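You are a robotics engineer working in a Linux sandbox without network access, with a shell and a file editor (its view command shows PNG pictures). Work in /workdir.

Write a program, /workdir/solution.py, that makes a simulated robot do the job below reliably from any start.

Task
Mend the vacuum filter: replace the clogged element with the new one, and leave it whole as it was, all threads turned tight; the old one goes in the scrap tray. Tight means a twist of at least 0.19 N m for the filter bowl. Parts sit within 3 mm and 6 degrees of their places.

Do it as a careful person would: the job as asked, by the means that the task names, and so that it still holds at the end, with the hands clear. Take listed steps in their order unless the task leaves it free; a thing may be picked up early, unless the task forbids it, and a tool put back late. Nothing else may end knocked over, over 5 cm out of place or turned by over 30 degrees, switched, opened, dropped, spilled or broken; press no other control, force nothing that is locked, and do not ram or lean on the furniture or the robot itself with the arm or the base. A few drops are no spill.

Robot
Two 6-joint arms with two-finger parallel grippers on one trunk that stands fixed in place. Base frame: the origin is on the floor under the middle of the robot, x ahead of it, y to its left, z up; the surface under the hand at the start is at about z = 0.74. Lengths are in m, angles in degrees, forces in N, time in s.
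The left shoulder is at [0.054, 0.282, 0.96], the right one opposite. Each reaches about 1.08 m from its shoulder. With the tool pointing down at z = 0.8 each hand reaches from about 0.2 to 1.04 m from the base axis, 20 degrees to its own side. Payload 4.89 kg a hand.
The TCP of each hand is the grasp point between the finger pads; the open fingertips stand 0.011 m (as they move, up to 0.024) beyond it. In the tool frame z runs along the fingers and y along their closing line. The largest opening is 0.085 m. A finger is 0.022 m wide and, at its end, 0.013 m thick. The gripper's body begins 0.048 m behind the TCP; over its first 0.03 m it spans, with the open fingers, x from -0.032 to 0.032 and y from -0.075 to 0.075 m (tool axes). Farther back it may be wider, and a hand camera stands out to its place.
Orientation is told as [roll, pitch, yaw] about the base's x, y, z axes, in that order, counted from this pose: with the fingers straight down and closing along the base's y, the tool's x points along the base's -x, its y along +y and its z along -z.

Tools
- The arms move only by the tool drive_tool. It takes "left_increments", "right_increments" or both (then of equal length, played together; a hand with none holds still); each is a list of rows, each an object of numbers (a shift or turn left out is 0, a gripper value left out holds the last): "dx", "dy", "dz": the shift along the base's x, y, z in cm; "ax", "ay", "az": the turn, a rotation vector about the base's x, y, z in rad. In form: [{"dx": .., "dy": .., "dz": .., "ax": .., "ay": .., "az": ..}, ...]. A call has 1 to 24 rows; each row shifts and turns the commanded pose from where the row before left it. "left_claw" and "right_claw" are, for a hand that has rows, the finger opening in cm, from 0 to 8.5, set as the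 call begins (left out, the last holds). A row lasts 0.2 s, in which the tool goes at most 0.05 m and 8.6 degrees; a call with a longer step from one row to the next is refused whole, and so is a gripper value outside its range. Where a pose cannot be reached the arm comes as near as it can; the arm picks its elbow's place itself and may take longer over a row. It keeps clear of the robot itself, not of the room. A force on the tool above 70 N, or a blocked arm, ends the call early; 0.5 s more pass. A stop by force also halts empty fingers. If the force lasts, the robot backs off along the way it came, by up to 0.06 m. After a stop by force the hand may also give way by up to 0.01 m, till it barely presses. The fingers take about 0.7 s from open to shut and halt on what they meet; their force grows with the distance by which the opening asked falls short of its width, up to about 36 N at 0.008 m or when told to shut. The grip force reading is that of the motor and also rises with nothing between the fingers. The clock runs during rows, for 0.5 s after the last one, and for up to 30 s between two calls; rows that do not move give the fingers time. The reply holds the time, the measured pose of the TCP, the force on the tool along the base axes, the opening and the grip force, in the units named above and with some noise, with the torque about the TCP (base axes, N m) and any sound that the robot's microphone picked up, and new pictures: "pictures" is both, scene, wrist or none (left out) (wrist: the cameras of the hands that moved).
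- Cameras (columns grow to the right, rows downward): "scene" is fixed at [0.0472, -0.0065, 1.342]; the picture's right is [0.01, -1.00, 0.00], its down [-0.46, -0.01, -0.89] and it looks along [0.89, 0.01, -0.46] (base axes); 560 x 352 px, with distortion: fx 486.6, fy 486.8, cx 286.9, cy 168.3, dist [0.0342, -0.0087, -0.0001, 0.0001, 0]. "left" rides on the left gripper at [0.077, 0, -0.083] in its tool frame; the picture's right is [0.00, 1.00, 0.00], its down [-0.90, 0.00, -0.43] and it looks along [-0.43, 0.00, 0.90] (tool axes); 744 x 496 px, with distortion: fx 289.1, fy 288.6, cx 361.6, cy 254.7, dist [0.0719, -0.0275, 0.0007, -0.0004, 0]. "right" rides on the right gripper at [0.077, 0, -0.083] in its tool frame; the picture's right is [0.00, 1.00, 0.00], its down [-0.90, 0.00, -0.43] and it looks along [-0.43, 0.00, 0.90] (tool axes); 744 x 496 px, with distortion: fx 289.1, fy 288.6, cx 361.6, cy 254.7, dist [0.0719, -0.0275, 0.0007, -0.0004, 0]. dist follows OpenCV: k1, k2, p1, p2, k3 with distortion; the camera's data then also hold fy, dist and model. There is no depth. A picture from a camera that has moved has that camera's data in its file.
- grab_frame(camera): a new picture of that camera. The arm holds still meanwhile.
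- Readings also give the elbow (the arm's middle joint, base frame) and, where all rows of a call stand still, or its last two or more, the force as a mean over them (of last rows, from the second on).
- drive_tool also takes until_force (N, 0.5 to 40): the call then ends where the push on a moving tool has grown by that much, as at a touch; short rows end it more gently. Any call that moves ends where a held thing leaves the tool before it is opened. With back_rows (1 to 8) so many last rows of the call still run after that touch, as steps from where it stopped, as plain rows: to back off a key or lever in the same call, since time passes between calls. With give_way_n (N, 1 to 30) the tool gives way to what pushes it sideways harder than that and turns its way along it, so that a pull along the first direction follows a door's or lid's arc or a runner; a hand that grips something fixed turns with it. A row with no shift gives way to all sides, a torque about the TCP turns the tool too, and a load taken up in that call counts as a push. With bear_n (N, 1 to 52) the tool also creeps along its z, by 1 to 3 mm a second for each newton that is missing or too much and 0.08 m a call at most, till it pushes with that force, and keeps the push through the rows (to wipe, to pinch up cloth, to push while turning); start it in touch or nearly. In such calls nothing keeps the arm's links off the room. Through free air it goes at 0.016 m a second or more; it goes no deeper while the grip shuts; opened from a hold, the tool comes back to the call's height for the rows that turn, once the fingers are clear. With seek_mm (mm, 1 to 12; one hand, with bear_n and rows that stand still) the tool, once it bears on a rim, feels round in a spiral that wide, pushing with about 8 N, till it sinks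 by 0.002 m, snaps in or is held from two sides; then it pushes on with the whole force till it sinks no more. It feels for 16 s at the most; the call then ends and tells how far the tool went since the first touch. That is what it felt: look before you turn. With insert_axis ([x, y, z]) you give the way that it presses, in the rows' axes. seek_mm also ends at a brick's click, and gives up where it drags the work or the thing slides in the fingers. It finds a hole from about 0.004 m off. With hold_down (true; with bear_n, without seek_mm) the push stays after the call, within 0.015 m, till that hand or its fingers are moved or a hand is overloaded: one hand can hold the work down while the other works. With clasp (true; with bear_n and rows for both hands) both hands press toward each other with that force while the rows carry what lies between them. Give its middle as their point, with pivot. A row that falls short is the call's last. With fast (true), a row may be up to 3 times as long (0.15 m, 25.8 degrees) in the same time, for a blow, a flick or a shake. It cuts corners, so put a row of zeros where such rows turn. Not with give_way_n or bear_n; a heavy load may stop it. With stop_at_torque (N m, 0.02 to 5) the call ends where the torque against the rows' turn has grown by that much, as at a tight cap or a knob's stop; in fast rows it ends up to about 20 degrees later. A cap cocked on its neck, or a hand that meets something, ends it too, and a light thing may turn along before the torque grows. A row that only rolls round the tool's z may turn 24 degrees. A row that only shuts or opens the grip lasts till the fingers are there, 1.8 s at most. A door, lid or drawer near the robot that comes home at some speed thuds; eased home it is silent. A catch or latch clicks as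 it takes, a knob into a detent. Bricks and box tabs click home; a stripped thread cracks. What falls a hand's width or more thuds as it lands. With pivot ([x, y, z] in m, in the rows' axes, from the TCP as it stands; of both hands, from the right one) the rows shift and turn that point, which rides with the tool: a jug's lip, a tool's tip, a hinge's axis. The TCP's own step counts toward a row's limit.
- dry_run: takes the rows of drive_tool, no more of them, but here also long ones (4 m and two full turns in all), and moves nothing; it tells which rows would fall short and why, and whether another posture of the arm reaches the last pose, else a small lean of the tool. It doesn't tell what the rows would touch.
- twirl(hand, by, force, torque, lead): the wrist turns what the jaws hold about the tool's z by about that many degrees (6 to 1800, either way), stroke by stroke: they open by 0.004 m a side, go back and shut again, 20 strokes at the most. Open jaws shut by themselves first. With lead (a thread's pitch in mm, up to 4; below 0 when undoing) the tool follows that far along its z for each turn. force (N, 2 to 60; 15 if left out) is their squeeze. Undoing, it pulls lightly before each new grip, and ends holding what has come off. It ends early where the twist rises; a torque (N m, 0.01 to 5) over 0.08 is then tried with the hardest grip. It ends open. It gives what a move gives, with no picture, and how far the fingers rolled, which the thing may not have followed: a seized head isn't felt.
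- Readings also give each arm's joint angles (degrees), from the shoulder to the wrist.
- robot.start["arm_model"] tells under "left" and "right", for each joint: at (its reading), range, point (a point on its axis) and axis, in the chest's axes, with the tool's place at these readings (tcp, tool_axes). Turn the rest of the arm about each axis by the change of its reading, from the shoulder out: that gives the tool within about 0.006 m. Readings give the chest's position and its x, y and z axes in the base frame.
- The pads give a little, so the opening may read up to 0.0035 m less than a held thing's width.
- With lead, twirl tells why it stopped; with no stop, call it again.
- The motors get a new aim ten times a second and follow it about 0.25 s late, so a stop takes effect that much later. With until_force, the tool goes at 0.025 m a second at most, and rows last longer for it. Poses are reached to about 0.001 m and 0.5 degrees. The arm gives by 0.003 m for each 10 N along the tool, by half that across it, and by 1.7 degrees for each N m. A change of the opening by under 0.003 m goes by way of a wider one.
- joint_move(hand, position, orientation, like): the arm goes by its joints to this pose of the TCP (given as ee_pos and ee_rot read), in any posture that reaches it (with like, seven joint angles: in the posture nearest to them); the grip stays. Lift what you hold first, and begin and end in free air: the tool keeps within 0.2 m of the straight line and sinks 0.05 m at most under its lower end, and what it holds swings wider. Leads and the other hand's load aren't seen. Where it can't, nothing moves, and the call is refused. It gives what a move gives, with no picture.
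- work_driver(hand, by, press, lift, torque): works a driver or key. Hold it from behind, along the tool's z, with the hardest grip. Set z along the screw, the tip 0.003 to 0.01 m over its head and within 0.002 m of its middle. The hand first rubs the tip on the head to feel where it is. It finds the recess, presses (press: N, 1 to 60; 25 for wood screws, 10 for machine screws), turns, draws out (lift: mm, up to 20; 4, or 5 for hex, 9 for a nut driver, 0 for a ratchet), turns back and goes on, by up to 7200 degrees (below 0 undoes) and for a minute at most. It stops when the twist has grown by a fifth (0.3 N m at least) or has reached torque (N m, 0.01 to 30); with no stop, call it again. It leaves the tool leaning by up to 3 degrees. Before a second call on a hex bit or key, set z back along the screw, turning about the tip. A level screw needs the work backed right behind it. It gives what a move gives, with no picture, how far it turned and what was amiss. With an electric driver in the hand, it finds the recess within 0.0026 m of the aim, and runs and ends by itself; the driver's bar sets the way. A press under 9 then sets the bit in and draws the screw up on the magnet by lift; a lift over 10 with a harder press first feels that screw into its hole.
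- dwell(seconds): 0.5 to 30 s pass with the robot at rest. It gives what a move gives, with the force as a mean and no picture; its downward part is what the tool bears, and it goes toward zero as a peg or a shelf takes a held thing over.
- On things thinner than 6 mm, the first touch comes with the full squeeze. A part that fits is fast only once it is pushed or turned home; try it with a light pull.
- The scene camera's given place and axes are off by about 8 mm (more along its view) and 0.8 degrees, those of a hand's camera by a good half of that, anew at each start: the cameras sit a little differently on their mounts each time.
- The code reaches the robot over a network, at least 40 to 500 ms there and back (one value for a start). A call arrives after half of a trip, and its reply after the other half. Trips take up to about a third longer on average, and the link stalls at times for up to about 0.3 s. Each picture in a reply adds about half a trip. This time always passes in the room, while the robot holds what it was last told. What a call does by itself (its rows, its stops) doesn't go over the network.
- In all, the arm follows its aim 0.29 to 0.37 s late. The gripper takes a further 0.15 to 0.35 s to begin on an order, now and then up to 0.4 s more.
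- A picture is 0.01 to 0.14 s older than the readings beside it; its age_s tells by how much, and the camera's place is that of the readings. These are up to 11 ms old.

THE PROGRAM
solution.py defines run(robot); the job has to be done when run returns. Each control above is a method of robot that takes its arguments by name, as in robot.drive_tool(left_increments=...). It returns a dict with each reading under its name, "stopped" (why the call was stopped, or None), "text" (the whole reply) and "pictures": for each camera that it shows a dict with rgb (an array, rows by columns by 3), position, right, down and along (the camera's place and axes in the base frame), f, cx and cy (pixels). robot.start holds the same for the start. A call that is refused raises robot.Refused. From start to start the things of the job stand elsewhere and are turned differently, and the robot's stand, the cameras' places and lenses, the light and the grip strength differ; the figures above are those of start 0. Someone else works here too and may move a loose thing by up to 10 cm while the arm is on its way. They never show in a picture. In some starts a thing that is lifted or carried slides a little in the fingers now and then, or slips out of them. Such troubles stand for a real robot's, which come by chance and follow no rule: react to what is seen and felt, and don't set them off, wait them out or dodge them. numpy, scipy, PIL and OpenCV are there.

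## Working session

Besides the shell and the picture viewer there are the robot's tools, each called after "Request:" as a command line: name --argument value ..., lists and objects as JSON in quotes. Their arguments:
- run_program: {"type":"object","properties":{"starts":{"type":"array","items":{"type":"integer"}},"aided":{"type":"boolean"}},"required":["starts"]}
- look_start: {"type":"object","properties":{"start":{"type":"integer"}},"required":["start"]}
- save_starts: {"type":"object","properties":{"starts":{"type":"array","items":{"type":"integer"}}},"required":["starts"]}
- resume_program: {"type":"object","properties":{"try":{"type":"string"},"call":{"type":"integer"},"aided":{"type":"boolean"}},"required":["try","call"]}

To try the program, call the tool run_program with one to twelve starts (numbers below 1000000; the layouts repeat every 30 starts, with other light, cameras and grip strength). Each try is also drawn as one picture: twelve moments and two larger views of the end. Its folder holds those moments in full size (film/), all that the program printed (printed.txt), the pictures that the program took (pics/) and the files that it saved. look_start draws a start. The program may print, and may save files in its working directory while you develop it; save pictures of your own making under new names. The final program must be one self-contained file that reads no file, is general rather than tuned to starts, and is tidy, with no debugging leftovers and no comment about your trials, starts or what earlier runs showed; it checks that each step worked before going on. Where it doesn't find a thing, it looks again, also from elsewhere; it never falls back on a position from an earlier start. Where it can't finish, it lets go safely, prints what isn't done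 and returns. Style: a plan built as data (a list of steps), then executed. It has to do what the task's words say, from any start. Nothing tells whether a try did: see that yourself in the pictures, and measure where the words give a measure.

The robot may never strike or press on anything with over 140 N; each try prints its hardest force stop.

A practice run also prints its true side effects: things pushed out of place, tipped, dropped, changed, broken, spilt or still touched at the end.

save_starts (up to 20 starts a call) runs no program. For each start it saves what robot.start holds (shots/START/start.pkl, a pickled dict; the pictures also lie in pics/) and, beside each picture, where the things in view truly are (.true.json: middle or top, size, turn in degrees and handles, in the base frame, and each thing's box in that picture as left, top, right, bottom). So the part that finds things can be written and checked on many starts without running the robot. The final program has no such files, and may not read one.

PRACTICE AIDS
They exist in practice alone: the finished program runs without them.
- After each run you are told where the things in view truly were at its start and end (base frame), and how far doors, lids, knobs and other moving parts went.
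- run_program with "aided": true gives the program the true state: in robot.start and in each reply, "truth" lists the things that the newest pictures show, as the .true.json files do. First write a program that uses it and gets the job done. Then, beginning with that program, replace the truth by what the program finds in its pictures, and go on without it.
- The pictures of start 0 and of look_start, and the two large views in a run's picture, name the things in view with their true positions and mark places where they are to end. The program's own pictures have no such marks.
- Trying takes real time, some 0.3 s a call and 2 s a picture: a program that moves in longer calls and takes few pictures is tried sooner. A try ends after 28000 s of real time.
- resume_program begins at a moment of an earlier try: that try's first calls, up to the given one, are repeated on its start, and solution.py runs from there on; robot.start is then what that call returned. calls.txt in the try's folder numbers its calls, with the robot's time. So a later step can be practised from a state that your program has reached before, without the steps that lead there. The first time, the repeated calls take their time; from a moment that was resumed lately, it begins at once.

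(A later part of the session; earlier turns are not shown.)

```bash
                             block((0.045, 0.1), (-0.025, 0.025), (-0.12, -0.075), spacing=0.015)])
    JOINT = block(*[(-0.055, 0.055)] * 3, spacing=0.03)

    def __init__(self, robot, side):
        self.robot, self.side, self.sign = robot, side, 1 if side == "left" else -1
        self.shoulder = np.array([0.06, self.sign * 0.42, 0.96])
        self.mount, self.tints, self.filter_site = np.zeros(6), [], None
        self.load = None
        self.reply = robot.start
        self.aim = self.measured()

    def reading(self, name):
        return self.reply[f"{self.side}_{name}"]

    @property
    def position(self):
        return np.array(self.reading("ee_pos"))

    @property
    def axes(self):
        return tool_axes(*self.reading("ee_rot")[::-1])

    @property
    def gap(self):
        return self.reading("finger_gap")

    def measured(self):
        roll, pitch, yaw = self.reading("ee_rot")
        return self.stance(self.position, yaw, pitch) + [0, 0, 0, 0, 0, roll]

    def wrist(self, stance):
        """The arm's heading, the wrist's first joint and the end of the forearm at a stance."""
        along = tool_axes(*stance[3:])[:, 2]
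        centre = stance[:3] - self.WRIST_BACK * along
        offset = math.asin(min(1.0, self.WRIST_ASIDE / apart(centre, self.shoulder)))
        heading = math.radians(bearing(centre - self.shoulder)) + self.sign * offset
        across = np.array([-math.sin(heading), math.cos(heading), 0.0])
        joint = centre - self.WRIST_OUT * unit(np.cross(along, across))
        return math.degrees(heading), joint, joint + self.sign * self.WRIST_ASIDE * across

    def stance(self, position, yaw, pitch=0.0):
        """A stance, with its yaw wound the way that the wrist can go."""
        heading, _, _ = self.wrist(np.array([*position, yaw, pitch, 0.0]))
        return np.array([*position, heading + wrap(yaw - heading), pitch, 0.0])

    def spare_reach(self, stance):
        """Below 0 where the arm would be overstretched or folded against the trunk."""
        _, _, forearm = self.wrist(stance)
        return min(self.STRETCHED - np.linalg.norm(forearm - self.shoulder), apart(forearm, self.shoulder) - self.FOLDED)

    def solids(self, gap):
        """The gripper's body, links and pads and what they hold, as points in the tool frame."""
        tip, inner = fingertip(gap), gap / 2
        solids = [block((-0.032, 0.032), (-0.075, 0.075), (-0.06, -0.048))]
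        for side in (-1, 1):
            solids.append(block((-0.011, 0.011), (side * inner, side * (inner + 0.014)), (tip - 0.036, tip), spacing=0.008))
            solids.append(block((-0.018, 0.018), (side * inner, side * (inner + 0.03)), (-0.048, tip - 0.036)))
        if self.load:
            part, middle, axis = self.load
            angle, radius, height = lattice(np.linspace(0, 2 * np.pi, 13), [0, part.radius], [-0.5, 0.5]).T
            axes = np.array([np.cross([0, 1, 0], axis), [0, 1, 0], axis])
            solids.append(on_part(middle[None], axes, angle, radius, height * part.height)[0])
        return solids

    def bulk(self, stance, gap):
        """Points all over the hand, its load and the wrist, in the room."""
        points = np.vstack([*self.solids(gap), self.UPPER_PARTS]) @ tool_axes(*stance[3:]).T + stance[:3]
        _, joint, forearm = self.wrist(stance)
        return np.vstack([points, joint + self.JOINT, forearm + self.JOINT])

    def rows(self, stances, stride, turn):
        """The way through the stances, as the stances passed and the rows between them."""
        path = [self.aim]
        for goal in stances:
            change = goal - path[-1]
            count = max(1, math.ceil(np.linalg.norm(change[:3]) / stride), math.ceil(np.linalg.norm(change[3:]) / turn))
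            path.extend(np.linspace(path[-1], goal, count + 1)[1:])
        rows = []
        for a, b in zip(path, path[1:]):
            spin = Rotation.from_matrix(tool_axes(*b[3:]) @ tool_axes(*a[3:]).T).as_rotvec()
            rows.append(dict(zip(("dx", "dy", "dz", "ax", "ay", "az"), map(float, [*100 * (b - a)[:3], *spin]))))
        return path[1:], rows

    def can_go(self, stances):
        _, rows = self.rows(stances, 0.2, 45)
        try:
            return "would fall short" not in self.robot.dry_run(**{f"{self.side}_increments": rows})["text"]
        except self.robot.Refused:
            return False

    def drive(self, *stances, opening=None, **feel):
        """Go through the stances; tells whether a touch or a twist named in feel ended it early."""
        path, rows = self.rows(stances, 0.02 if self.load else 0.04, 8.3)
        if opening is not None:
            feel[f"{self.side}_claw"] = 100 * min(opening, self.WIDE)
        for first in range(0, len(rows), 24):
            self.reply = self.robot.drive_tool(**{f"{self.side}_increments": rows[first:first + 24]}, **feel)
            self.aim = path[first:first + 24][-1].copy()
            stopped = self.reply["stopped"] or ""
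            fell_short = "out of reach" in self.reply["text"]
            if fell_short or (stopped and "row's line" not in stopped):
                self.aim = self.measured()
            elif stopped or "bear_n" in feel:
                self.aim[2] = self.position[2]
            elif np.linalg.norm(self.reading("ft_force")) < 2.5:
                self.aim[:3] += 0.25 * (self.position - self.aim[:3])
            if self.load and ("left the tool" in stopped or self.gap < self.load.part.radius):
                name, self.load = self.load.part.name, None
                raise Trouble(f"{name} slipped out of the fingers")
            if fell_short or (stopped and "as was asked" not in stopped):
                raise Trouble(f"the {self.side} hand was held up: {stopped or 'out of reach'}")
            if stopped:
                return True
        return False

    def shut_on(self, part):
        self.drive(self.aim, self.aim, opening=0.0)
        if abs(self.gap + 0.002 - 2 * part.radius) > 0.006:
            gap = self.gap
            self.let_go(part)
            raise Trouble(f"the fingers closed to {gap:.3f} m, which is not on {part.name}")

    def let_go(self, part):
        self.load = None
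        self.drive(self.aim, opening=2 * part.radius + 0.016)

    def look(self):
        return View(self.robot.grab_frame(camera=self.side)["pictures"][self.side], self)


# ---------------------------------------------------------------- the job

HIGH, LOWEST_EMPTY, HEADROOM = 1.1, BENCH + 0.12, 0.028
LOOKOUTS = [(0.45, -0.1), (0.72, -0.15), (0.45, -0.4), (0.45, 0.15), (0.68, 0.05)]
PITCHES = (-25, 68)
TIGHT = 0.36
ASIDE, TRAY, SEAT = "aside", "tray", "seat"


class Job:
    """The robot's two hands, of which one works at a time, and what it knows."""

    def __init__(self, robot):
        self.hands = [Hand(robot, "right"), Hand(robot, "left")]
        self.hand = self.hands[0]
        self.scene = Scene()
        self.surveyed = False
        self.last_place = {}
        self.thread = self.screwed = self.twist = 0.0

    # ---- getting about

    def clear_height(self, stance, gap):
        """How high the TCP must be over a stance to keep the hand well clear of everything."""
        if self.scene.leaflet is None:
            return HIGH
        points = self.hand.bulk(stance, gap)
        tops = np.maximum(self.scene.relief(points, 0.014), self.scene.clutter(points))
        return max(stance[2] + (tops - points[:, 2]).max() + HEADROOM, 0.0 if self.hand.load else LOWEST_EMPTY)

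    def rise(self):
        lift = self.clear_height(self.hand.aim, self.hand.gap) - self.hand.aim[2]
        if lift > 0.003:
            self.hand.drive(raised(self.hand.aim, lift))

    def travel(self, goal, opening=None):
        """Go to a stance, or to the clear height above it, over whatever is in the way."""
        hand = self.hand
        self.rise()
        path = np.array([hand.aim, *hand.rows([goal], 0.018 if hand.load else 0.03, 8)[0]])
        floor = [self.clear_height(stance, max(hand.gap, opening or 0.0)) for stance in path]
        path[:, 2] = np.maximum(path[:, 2], maximum_filter1d(floor, 3))
        hand.drive(*path, np.r_[goal[:2], max(goal[2], floor[-1]), goal[3:]], opening=opening)

    def awkwardness(self, stance, gap, without):
        spare = self.hand.spare_reach(stance)
        if spare < 0:
            return math.inf
        points = self.hand.bulk(stance, gap)
        touching, close, unknown = (max(0.0, (tops - points[:, 2]).max()) for tops in (
            self.scene.relief(points, 0.002, without), self.scene.relief(points, 0.012, without), self.scene.clutter(points)))
        return 1000 * max(0.0, touching - 0.001) + 60 * close + 20 * unknown + 30 * max(0.0, 0.015 - spare)

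    def choose(self, options, without=None):
        """Of options (cost, stances, opening), the roomiest that the arm can go through."""
        costs = [cost + sum(self.awkwardness(stance, opening, without) for stance in stances)
                 for cost, stances, opening in options]
        for index in np.argsort(costs)[:15]:
            if costs[index] < math.inf and self.hand.can_go(options[index][1]):
                return options[index][1:]
        raise Trouble(f"the {self.hand.side} hand cannot get there")

    def park(self):
        self.travel(self.hand.stance([0.42, 0.45 * self.hand.sign, HIGH], 0), Hand.WIDE)

    def take_hand_for(self, *places):
        """Go on with the hand at work if it reaches these places, else with the one that does better."""
        def reach(hand):
            return min(0.0, *(hand.spare_reach(hand.stance([*place[:2], LOWEST_EMPTY], 0)) for place in places))

        best = max(self.hands, key=lambda hand: reach(hand) + 0.001 * (hand is self.hand))
        if best is not self.hand:
            self.park()
            self.hand = best
        if best.filter_site is None:
            self.calibrate(self.look_at(self.scene.seat, 0.28, (-35, 35)))
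        self.scene.filter = best.filter_site

    # ---- looking

    def look_at(self, target, distance, turns):
        """Views from a distance with the fingers pointing at target, one for each turn of the hand."""
        options = []
        for swing, pitch in product((0, 30, -30, 60, -60, 90, -90), (0, -15, 15, -30)):
            yaws = self.scene.filter[2] + swing + np.array(turns)
            stances = [self.hand.stance(target - distance * tool_axes(yaw, pitch)[:, 2], yaw, pitch) for yaw in yaws]
            stances.sort(key=lambda stance: abs(stance[3] - self.hand.aim[3] - 360 * np.sign(self.hand.aim[3] - yaws.mean())))
            options.append((abs(swing) / 90 + abs(pitch) / 15, stances, Hand.WIDE))
        views = []
        for stance in self.choose(options)[0]:
            self.travel(stance, Hand.WIDE)
            views.append(self.hand.look())
        return views

    def calibrate(self, far_views):
        views = far_views + self.look_at(self.scene.seat, 0.115, (-85, -30, 30, 85))
        self.hand.filter_site = self.scene.filter = fit_mount(self.hand, views, self.scene.filter)

    def survey(self):
        """Find the filter, the tray and the leaflet from above, and calibrate the camera."""
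        scene, views = self.scene, []
        scene.leaflet = None
        for self.hand in self.hands[::-1]:
            self.park()
        for x, y in LOOKOUTS:
            self.travel(self.hand.stance([x, y, HIGH], 0))
            views.append(self.hand.look())
            site, fit = find_site(FILTER_MARKS, views, [0.65, 0, 0], 0.5)
            if fit > 0.2:
                break
        else:
            raise Trouble("the filter was not found")
        site[2] = bearing(site) + wrap(2 * (site[2] - bearing(site))) / 2
        for across in (-0.1, 0.1, -0.3, 0.3):
            stance = self.hand.stance(to_world(site, [[0, across, HIGH - BENCH]])[0], site[2])
            while self.hand.spare_reach(stance) < 0.01 and apart(stance, LOOKOUTS[0]) > 0.03:
                stance[:2] += 0.02 * unit(LOOKOUTS[0] - stance[:2])
            self.travel(stance)
            views.append(self.hand.look())
            if across > 0:
                (tray, tray_fit), (leaflet, leaflet_fit) = (find_site(marks, views, site, 0.45)
                                                            for marks in (TRAY_MARKS, LEAFLET_MARKS))
                if tray_fit > 0.5 and leaflet_fit > 0.2:
                    break
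        else:
            raise Trouble("the tray or the leaflet was not found")
        scene.filter, scene.tray, scene.leaflet = site, tray, leaflet
        scene.poses = {part: resting(part, scene.seat) for part in (BOWL, OLD)}
        scene.note(views)
        self.calibrate(views)
        scene.note(views)
        self.last_place = dict.fromkeys((BOWL, OLD, NEW), scene.seat)
        for pose in self.leads_in(NEW, views)[:1]:
            scene.poses[NEW] = pose
        self.surveyed = True

    def leads_in(self, part, views):
        """Poses in wide views that may be the part's, other than those of the other parts."""
        spots = self.scene.suspects(views)
        for other, pose in self.scene.poses.items():
            if other is not part and not (part is BOWL and apart(pose, self.scene.filter) < 0.01):
                spots = spots[apart(spots, pose) > 0.02]
        return [pose for pose, fit in likely_poses(part, views, spots, 12)[:3] if fit > 0.35]

    def leads(self, part):
        """Where to look closely for a part: where it was, then wherever wider and wider looks suggest."""
        if part in self.scene.poses:
            yield self.scene.poses[part]
            self.scene.poses.pop(part, None)
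        sweep = to_world(self.scene.filter, [[0, -0.3, 0], [0, 0.3, 0], [-0.05, 0, 0], [0.25, -0.35, 0], [0.25, 0.35, 0]])
        for middle in [np.array([*self.last_place[part][:2], BENCH]), *sweep]:
            self.take_hand_for(middle)
            try:
                views = self.look_at(middle, 0.3, (-45, 45))
            except Trouble:
                continue
            self.scene.note(views)
            yield from self.leads_in(part, views)

    def locate(self, part, bound_for):
        """Measure a part's pose afresh, with the hand that can take it to where it is bound."""
        for lead in self.leads(part):
            self.take_hand_for(lead, bound_for)
            views = self.look_at(lead[:3], 0.05 + part.height / 2 + 0.02, (-45, 45))
            self.scene.note(views)
            spots = self.scene.ground(lead[:3] + block((-0.02, 0.02), (-0.02, 0.02), (0, 0), spacing=0.004))
            pose, fit = measure(part, views, [lead] + [pose for pose, _ in likely_poses(part, views, spots, 5)[:2]])
            if fit > 0.5 and part.brown in (None, is_brown(pose, views)):
                self.scene.poses[part], self.last_place[part] = pose, pose[:3]
                return pose
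        raise Trouble(f"{part.name} was not found")

    def spot_of(self, place):
        return self.scene.tray if place == TRAY else self.scene.filter

    def on_filter(self, pose):
        return apart(pose, self.scene.filter) < 0.008 and tilt(pose) < 12

    def is_at(self, part, place):
        """Look whether a part is at its place."""
        pose = self.locate(part, self.spot_of(place))
        lift = pose[2] - resting(part, self.scene.ground(pose[:3]), pose[3:])[2]
        if place == TRAY:
            return covers(self.scene.tray, TRAY_HALF, pose, -part.radius) and lift < 0.01
        if place == ASIDE:
            return apart(pose, self.scene.filter) > 0.085 and tilt(pose) < 6 and lift < 0.004
        return self.on_filter(pose) and lift < 0.005 + (THREAD_LENGTH + 0.004 if part is BOWL else 0.0)

    # ---- handling

    def grasps(self, part, pose, righting):
        """Options for gripping a part across its axis such that it can be pitched upright afterwards."""
        lean, facing = tilt(pose) if tilt(pose) > 3 else 0.0, self.scene.filter[2]
        if not lean:
            ways = [(facing + swing, pitch, 0.0, abs(swing) / 120 + abs(pitch) / 8)
                    for swing, pitch in product(range(-90, 91, 15), (0, -12, 12, -22))]
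        else:
            ends = [(bearing(pose[3:]), lean)] + ([] if part is BOWL else [(bearing(-pose[3:]), 180 - lean)])
            ways = [(top + turn + skew, pitch, sense * angle * righting, abs(skew) / 8 + abs(pitch) / 20)
                    for (top, angle), (turn, sense), skew, pitch in
                    product(ends, ((180, 1), (0, -1)), (0, -8, 8), (0, -12, -24, 12, 24, 45, 66))]
        options = []
        for (yaw, pitch, turn, cost), slack in product(ways, (0.022, 0.011)):
            if PITCHES[0] <= pitch + turn <= PITCHES[1]:
                upward = pose[3:] * (1 if part is BOWL or turn == 0 else -np.sign(turn * math.cos(math.radians(yaw - bearing(pose[3:])))))
                point = pose[:3] + (part.grip_height - part.height / 2) * upward * (0.6 if lean > 45 else 1.0)
                point[2] = max(point[2], self.scene.ground(point)[2] + fingertip(2 * part.radius) + 0.006)
                stance = self.hand.stance(point, yaw, pitch)
                options.append((cost + (slack < 0.02), [raised(stance, 0.08), stance], 2 * part.radius + slack))
        return options

    def pick(self, part, righting):
        hand, pose = self.hand, self.scene.poses[part]
        (_, stance), opening = self.choose(self.grasps(part, pose, righting), part)
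        self.travel(stance, opening)
        now, fit = climb(likeness(part, [hand.look()], 0.0013, 32), pose, [0.002, 0.002, 0, 0, 0, 0])
        if fit < 0.35 or apart(now, pose) > 0.005:
            raise Trouble(f"{part.name} is no longer where it was")
        shift = (now - pose) / 3
        if hand.drive(stance + shift, until_force=5):
            raise Trouble(f"a finger met something on the way down to {part.name}")
        hand.shut_on(part)
        self.hold(part, pose + shift)

    def hold(self, part, pose):
        hand = self.hand
        middle, axis = (np.array([pose[:3] - hand.position, pose[3:]]) @ hand.axes) * [1, 0, 1]
        hand.load = Load(part, middle, unit(axis))
        self.scene.poses.pop(part)
        self.scene.bare |= (apart(self.scene.cells, pose) < part.radius + 0.02) & (apart(pose, self.scene.filter) > 0.05)

    def upright_pitch(self):
        """The pitch at which the held part stands upright."""
        part, _, axis = self.hand.load
        pitch = math.degrees(math.atan2(axis[0], -axis[2]))
        return pitch if part is BOWL or PITCHES[0] - 5 <= pitch <= PITCHES[1] + 5 else wrap(pitch + 180)

    def put(self, place):
        """Carry the held part to a place, lower it till it touches and let go."""
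        hand, scene, (part, middle, axis) = self.hand, self.scene, self.hand.load
        pitch = hand.aim[4] if place == TRAY else self.upright_pitch()
        self.rise()
        for _ in range(3):
            if place != SEAT:
                scene.note([hand.look()])
            if place == ASIDE:
                spots = scene.free_spots(part, hand.aim)
            elif place == TRAY:
                offsets = lattice([-0.02, 0, 0.02], [-0.025, 0, 0.025], [TRAY_FLOOR])
                spots = list(zip(20 * apart(offsets, [0, 0]), to_world(scene.tray, offsets)))
            else:
                spots = [(0.0, scene.seat + THREAD_LENGTH * UP * (part is BOWL))]
            options = []
            for (cost, spot), swing in product(spots, range(-150, 151, 30)):
                yaw = scene.filter[2] + swing
                axes = tool_axes(yaw, pitch)
                stance = hand.stance(resting(part, spot, axes @ axis)[:3] - axes @ middle, yaw, pitch)
                cost += abs(swing) / 200 + abs(stance[3] - hand.aim[3]) / 300
                options.append((cost, [raised(stance, 0.06), stance], 2 * part.radius + 0.016))
            (_, stance), _ = self.choose(options)
            arrived = apart(stance, hand.aim) < 0.02
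            self.travel(stance)
            if arrived or place != TRAY:
                break
        if not hand.drive(raised(stance, -0.012), until_force=4):
            raise Trouble(f"{part.name} met nothing where it should have touched down")
        if place == SEAT:
            hand.drive(hand.aim, bear_n=8 if part is BOWL else 14, seek_mm=5, insert_axis=[0, 0, -1])
            self.screwed = 0.0
        axes = tool_axes(*stance[3:])
        scene.poses[part] = np.r_[stance[:3] + axes @ middle, axes @ axis * (1 if part is BOWL else np.sign((axes @ axis)[2]) or 1)]
        hand.let_go(part)
        self.rise()

    def bring(self, part, place):
        """Take a part toward its place; one that has toppled is stood up on the bench first."""
        pose = self.scene.poses[part]
        if part is BOWL and self.on_filter(pose):
            self.unscrew()
        else:
            self.pick(part, righting=place != TRAY)
        try:
            self.put(ASIDE if place == SEAT and abs(self.upright_pitch()) > 25 else place)
        finally:
            self.last_place[part] = self.hand.position

    def regrip_bowl(self, lift, swing):
        """Grip the bowl on its neck anew, lift above its seat, with the hand swung from the front."""
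        hand = self.hand
        stance = hand.stance(self.scene.seat + (BOWL.grip_height + lift) * UP, self.scene.filter[2] + swing)
        if hand.aim[2] > stance[2] + 0.015 or apart(hand.aim, stance) > 0.006:
            self.travel(stance, Hand.WIDE)
            if hand.drive(stance, until_force=5):
                raise Trouble("a finger met something on the way down to the bowl")
        else:
            hand.let_go(BOWL)
            hand.drive(stance)
        hand.shut_on(BOWL)
        return stance

    def unscrew(self):
        """Undo the bowl by half turns till a light pull lifts it; ends holding it."""
        hand, lift = self.hand, max(0.0, self.scene.poses[BOWL][2] - resting(BOWL, self.scene.seat)[2])
        for stroke in range(1, 13):
            stance = self.regrip_bowl(min(lift, THREAD_LENGTH), -90) + [0, 0, THREAD_PITCH / 2, 180, 0, 0]
            lift += THREAD_PITCH / 2
            hand.drive(stance)
            if not hand.drive(raised(stance, 0.012), until_force=6):
                self.thread, self.twist = max(self.thread, 180.0 * stroke), 0.0
                return self.hold(BOWL, resting(BOWL, hand.position - BOWL.grip_height * UP))
        raise Trouble("the bowl does not come off")

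    def screw_on(self):
        """Run the bowl down by half turns under a light push, then twist it tight in small steps."""
        hand = self.hand
        if not self.on_filter(self.scene.poses[BOWL]):
            return self.bring(BOWL, SEAT)
        for _ in range(12):
            stance = self.regrip_bowl(max(0.0, THREAD_LENGTH - THREAD_PITCH * self.screwed / 360), 90)
            stopped = hand.drive(stance - [0, 0, 0, 180, 0, 0], bear_n=5, stop_at_torque=0.15)
            self.screwed += stance[3] - hand.aim[3]
            if not stopped:
                continue
            twists = [0.0]
            while len(twists) < 20 and min(twists[-2:]) < TIGHT and twists[-1] < 1.4 * TIGHT:
                hand.drive(hand.aim - [0, 0, 0, 1.2, 0, 0])
                twists.append(hand.reading("moment")[2])
            self.screwed += 1.2 * len(twists)
            if twists[-1] >= TIGHT:
                break
        else:
            raise Trouble("the bowl turns without getting tight")
        hand.let_go(BOWL)
        self.rise()
        if self.screwed < self.thread - 400:
            self.bring(BOWL, ASIDE)
            raise Trouble("the bowl jammed before it was home")
        self.twist = twists[-1]
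        self.scene.poses[BOWL] = resting(BOWL, self.scene.seat)

    def is_tight(self):
        return self.is_at(BOWL, SEAT) and self.twist >= TIGHT

    def is_surveyed(self):
        return self.surveyed

    def is_clear(self):
        return all(hand.position[2] > HIGH - 0.02 and hand.gap > 0.08 for hand in self.hands)

    def make_safe(self):
        """After trouble: stand what is held on the bench, open the fingers and go up."""
        if self.hand.load:
            try:
                self.put(ASIDE)
            except Trouble:
                if self.hand.load:
                    self.hand.drive(np.r_[self.hand.aim[:2], BENCH, self.hand.aim[3:]], until_force=4)
        self.hand.load = None
        self.hand.drive(self.hand.aim, opening=self.hand.gap + 0.014)
        self.rise()


# ---------------------------------------------------------------- the plan

Step = namedtuple("Step", "goal check action details")
PLAN = [
    Step("find the filter, the tray and the leaflet", Job.is_surveyed, Job.survey, ()),
    Step("unscrew the bowl and stand it aside", Job.is_at, Job.bring, (BOWL, ASIDE)),
    Step("put the clogged element in the scrap tray", Job.is_at, Job.bring, (OLD, TRAY)),
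    Step("seat the new element", Job.is_at, Job.bring, (NEW, SEAT)),
    Step("put the bowl back on its neck", Job.is_at, Job.bring, (BOWL, SEAT)),
    Step("screw the bowl tight", Job.is_tight, Job.screw_on, ()),
    Step("take the hands away", Job.is_clear, Job.park, ()),
]
TRIES = 8


def carry_out(job, step, troubles):
    """Act till the step's check passes; tells whether it did."""
    for _ in range(TRIES):
        try:
            if step.check(job, *step.details):
                return True
            step.action(job, *step.details)
        except troubles as trouble:
            print(f"Trouble while trying to {step.goal}: {trouble}.")
            try:
                job.make_safe()
            except troubles as further:
                print(f"Trouble while letting go: {further}.")
    return False


def run(robot):
    job, troubles = Job(robot), (Trouble, robot.Refused)
    for number, step in enumerate(PLAN):
        if not carry_out(job, step, troubles):
            carry_out(job, PLAN[-1], troubles)
            print("Not done: " + "; ".join(left.goal for left in PLAN[number:-1]) + ".")
            return
    print(f"Done: the new element is in, the old one in the tray, the bowl tight at {job.twist:.2f} N m.")
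E
cat > tail.py <<'E'


# ================= dev instrumentation =================
import pickle, time, builtins, traceback
LOG = open('log.txt', 'w')
def log(*a): builtins.print(*a, file=LOG, flush=True)
def print(*a): log('PRINT', *a); builtins.print(*a)
def rd(x, n=4): return np.round(np.asarray(x, float), n).tolist()
DEV = dict(job=None, n=0, calls=0, truth={}, hook=None)
NAMES = {BOWL: 'filter bowl', OLD: 'clogged element', NEW: 'new element'}
class Proxy:
    def __init__(s, r): s.r = r; s.Refused = r.Refused; s.start = r.start
    def drive_tool(s, **k):
        if DEV['hook']:
            r = DEV['hook'](s.r, k)
            if r is not None: return r
        r = s.r.drive_tool(**k); DEV['calls'] += 1; side = 'left' if 'left_increments' in k else 'right'; g = lambda n: r.get(f'{side}_{n}')
        o = {a: b for a, b in k.items() if 'incr' not in a}
        log(f"  {DEV['calls']} {side[0]} t={r['clock']} n={len(k[side+'_increments'])} {o or ''} p={g('ee_pos')} r={g('ee_rot')} F={g('ft_force')} M={g('moment')} gap={g('finger_gap')}")
        extra = [l for l in r['text'].split('\n') if not l.startswith(('clock', 'left_', 'right_', 'chest', 'right joints', 'left joints'))]
        if extra: log('      TEXT', [e[:260] for e in extra])
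        return r
    def dry_run(s, **k):
        r = s.r.dry_run(**k); DEV['calls'] += 1
        if 'would fall short' in r['text']: log('      DRY', r['text'][:300].replace('\n', ' | '))
        return r
    def grab_frame(s, **k):
        r = s.r.grab_frame(**k); DEV['calls'] += 1; DEV['n'] += 1; h = DEV['job'].hand; t = r.get('truth')
        if isinstance(t, dict): t = t['things']
        for x in t or []: DEV['truth'][x['name']] = x
        p = dict(r['pictures'][k['camera']]); p['jpg'] = cv2.imencode('.png', p.pop('rgb'))[1]
        sc = DEV['job'].scene
        pickle.dump(dict(pic=p, pos=h.position, R=h.axes, gap=h.gap, truth=t, mount=h.mount, tints=list(h.tints), side=h.side, load=h.load and (h.load.part.name, h.load.middle, h.load.axis),
                         sites=(sc.filter, sc.tray, sc.leaflet)), open(f"v{DEV['n']:03d}.pkl", 'wb'))
        log(f"  {DEV['calls']} VIEW v{DEV['n']:03d}")
        return r
def tr(part):
    t = DEV['truth'].get(NAMES[part]); return t and (t['centre'], 'tilt', t['tilt'], 'yaw', t['yaw'])
def watch(name, show):
    f = globals()[name]
    def g(*a, **k):
        t0 = time.time(); r = f(*a, **k); log(f'   * {name} {time.time()-t0:.1f}s', show(a, r)); return r
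    globals()[name] = g
watch('find_site', lambda a, r: ({id(FILTER_MARKS): 'filter', id(TRAY_MARKS): 'tray', id(LEAFLET_MARKS): 'leaflet'}[id(a[0])], rd(r[0], 3), round(r[1], 2)))
watch('fit_mount', lambda a, r: (rd(r), rd(a[0].mount * 1000, 1), tr(OLD)))
watch('measure', lambda a, r: (a[0].name, rd(r[0][:3]), rd(r[0][3:], 2), 'tilt', round(tilt(r[0])), 'fit', round(r[1], 2), 'brown', bool(is_brown(r[0], a[1])), 'TRUE', tr(a[0])))
watch('likely_poses', lambda a, r: (a[0].name, len(a[2]), [(rd(p[:3], 3), round(tilt(p)), round(q, 2)) for p, q in r[:4]]))
def method(name, show=None):
    f = getattr(Job, name)
    def g(s, *a, **k):
        if not show: log('>>', name, *[getattr(x, 'name', x) for x in a]); return f(s, *a, **k)
        t0 = time.time(); r = f(s, *a, **k); log(f'   * {name} {time.time()-t0:.1f}s', show(s, a, r)); return r
    setattr(Job, name, g)
for n in ('pick', 'put', 'unscrew', 'make_safe', 'calibrate'): method(n)
method('choose', lambda s, a, r: (len(a[0]), rd(r[0][-1][:5], 3), round(r[1], 3), 'awk', round(s.awkwardness(r[0][-1], r[1], a[1] if len(a) > 1 else None), 2)))
method('hold', lambda s, a, r: (rd(s.hand.load.middle), rd(s.hand.load.axis, 2)))
_init = Job.__init__
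def init(s, r): _init(s, r); DEV['job'] = s
Job.__init__ = init
_carry = carry_out
def carry_out(job, step, troubles): log('==== STEP', step.goal); return _carry(job, step, troubles)
_run = run
def run(robot):
    t0 = time.process_time()
    try: _run(Proxy(robot))
    except Exception: log(traceback.format_exc()); raise
    log('cpu', time.process_time() - t0)
E
cat > build.sh <<'E'
#!/bin/sh
# dev build: core + instrumentation (+ optional extra)
cd /workdir; cat dev/core.py dev/tail.py $1 > solution.py; python -m py_compile solution.py
E
chmod +x build.sh; ./build.sh; grep -h "stopped in row" ../runs/010_start*/log.txt | sed 's/row [0-9]*/row N/' | cut -c1-260 | sort | uniq -c | sort -rn | head; grep -h "tight\]" ../runs/010_start{8,11,13}/log.txt | cut -c1-160
```

```text
     27     TEXT: ["stopped in row N (right hand): the force on the tool changed by as much as was asked; the commanded pose now lies on the row's line, as far along as the tool got"]
      5     TEXT: ['stopped in row N (right hand): the torque grew by the amount asked; the commanded pose is now the measured one']
      3     TEXT: ['stopped in row N (right hand): the held thing left the tool; the commanded pose is now the measured one']
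      1     TEXT: ['stops so far: 6, the hardest at 91 N', 'stopped in row N (right hand): the torque grew by the amount asked; the commanded pose is now the measured one']
      1     TEXT: ['stops so far: 6, the hardest at 91 N', 'stopped in row N (right hand): the held thing left the tool; the commanded pose is now the measured one']
      1     TEXT: ['stops so far: 6, the hardest at 91 N', 'stopped in row N (right hand): the force on the tool passed its limit at 70 N (the readings are from after the stop); the commanded pose is now the measured one']
      1     TEXT: ['stops so far: 6, the hardest at 91 N', "stopped in row N (right hand): the force on the tool changed by as much as was asked; the commanded pose now lies on the row's line, as far along as the tool got"]
      1     TEXT: ['stops so far: 5, the hardest at 91 N', 'stopped in row N (right hand): the force on the tool passed its limit at 77 N (the readings are from after the stop); the commanded pose is now the measured one']
      1     TEXT: ['stops so far: 5, the hardest at 91 N', "stopped in row N (right hand): the force on the tool changed by as much as was asked; the commanded pose now lies on the row's line, as far along as the tool got"]
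      1     TEXT: ['stops so far: 4, the hardest at 91 N', 'stopped in row N (right hand): the force on the tool passed its limit at 80 N (the readings are from after the stop); the commanded pose is now the measured one']
[tight] t=245.6 p=[0.4856, -0.0004, 0.8278] r=[0.4, -0.2, -77.6] F=[-1.3, 0.0, 0.1] M=[0.1, -0.23, 0.26] gap=0.0524 g=45.1
[tight] t=246.9 p=[0.4856, -0.0004, 0.8278] r=[0.3, -0.2, -79.3] F=[-4.4, -2.7, 1.3] M=[0.18, -0.38, 0.27] gap=0.0524 g=44.2
[tight] t=248.2 p=[0.4856, -0.0004, 0.8278] r=[0.3, -0.2, -81.4] F=[-1.1, -0.3, -0.3] M=[0.11, -0.25, 0.27] gap=0.0524 g=44.7
[tight] t=249.4 p=[0.4855, -0.0004, 0.8277] r=[0.3, -0.2, -83.5] F=[-3.7, -1.9, 0.3] M=[0.19, -0.36, 0.32] gap=0.0524 g=44.5
[tight] t=250.7 p=[0.4855, -0.0004, 0.8277] r=[0.3, -0.2, -85.4] F=[-0.5, -1.2, 0.3] M=[0.18, -0.26, 0.34] gap=0.0524 g=44.6
[tight] t=227.2 p=[0.4852, -0.1, 0.8268] r=[0.0, -0.1, -77.6] F=[0.2, -0.1, 0.9] M=[0.04, 0.0, 0.23] gap=0.0529 g=36.3
[tight] t=228.4 p=[0.4851, -0.1, 0.8268] r=[-0.2, -0.1, -79.4] F=[2.5, 1.5, 0.4] M=[-0.02, 0.02, 0.25] gap=0.0529 g=36.0
[tight] t=229.6 p=[0.4851, -0.1001, 0.8268] r=[-0.2, -0.2, -81.5] F=[2.4, 2.2, 0.3] M=[-0.03, 0.03, 0.32] gap=0.0529 g=35.9
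[tight] t=230.8 p=[0.4851, -0.1, 0.8267] r=[0.0, -0.1, -83.5] F=[1.3, -1.0, 0.0] M=[-0.03, 0.03, 0.35] gap=0.0529 g=36.3
[tight] t=243.9 p=[0.3838, 0.0537, 0.8233] r=[0.0, 1.1, -76.7] F=[-0.9, -0.2, -0.7] M=[-0.01, 0.02, 0.21] gap=0.0526 g=33.4
[tight] t=245.2 p=[0.3839, 0.0537, 0.8233] r=[0.0, 1.2, -78.6] F=[0.1, -0.3, -0.7] M=[0.01, 0.03, 0.24] gap=0.0526 g=33.8
[tight] t=246.5 p=[0.384, 0.0537, 0.8233] r=[0.0, 1.2, -80.9] F=[0.2, 0.1, 0.1] M=[-0.02, 0.03, 0.27] gap=0.0526 g=33.0
[tight] t=247.7 p=[0.3842, 0.0537, 0.8233] r=[0.0, 1.2, -82.9] F=[1.0, -0.1, 0.0] M=[-0.02, 0.01, 0.31] gap=0.0526 g=33.7
[tight] t=249.0 p=[0.3843, 0.0538, 0.8233] r=[0.1, 1.1, -84.7] F=[2.1, -2.2, 0.2] M=[0.03, 0.02, 0.31] gap=0.0526 g=33.6
[tight] t=250.2 p=[0.3848, 0.0532, 0.8252] r=[0.0, 1.1, -86.5] F=[0.6, -0.7, 0.5] M=[-0.03, 0.01, 0.35] gap=0.0526 g=33.9
```

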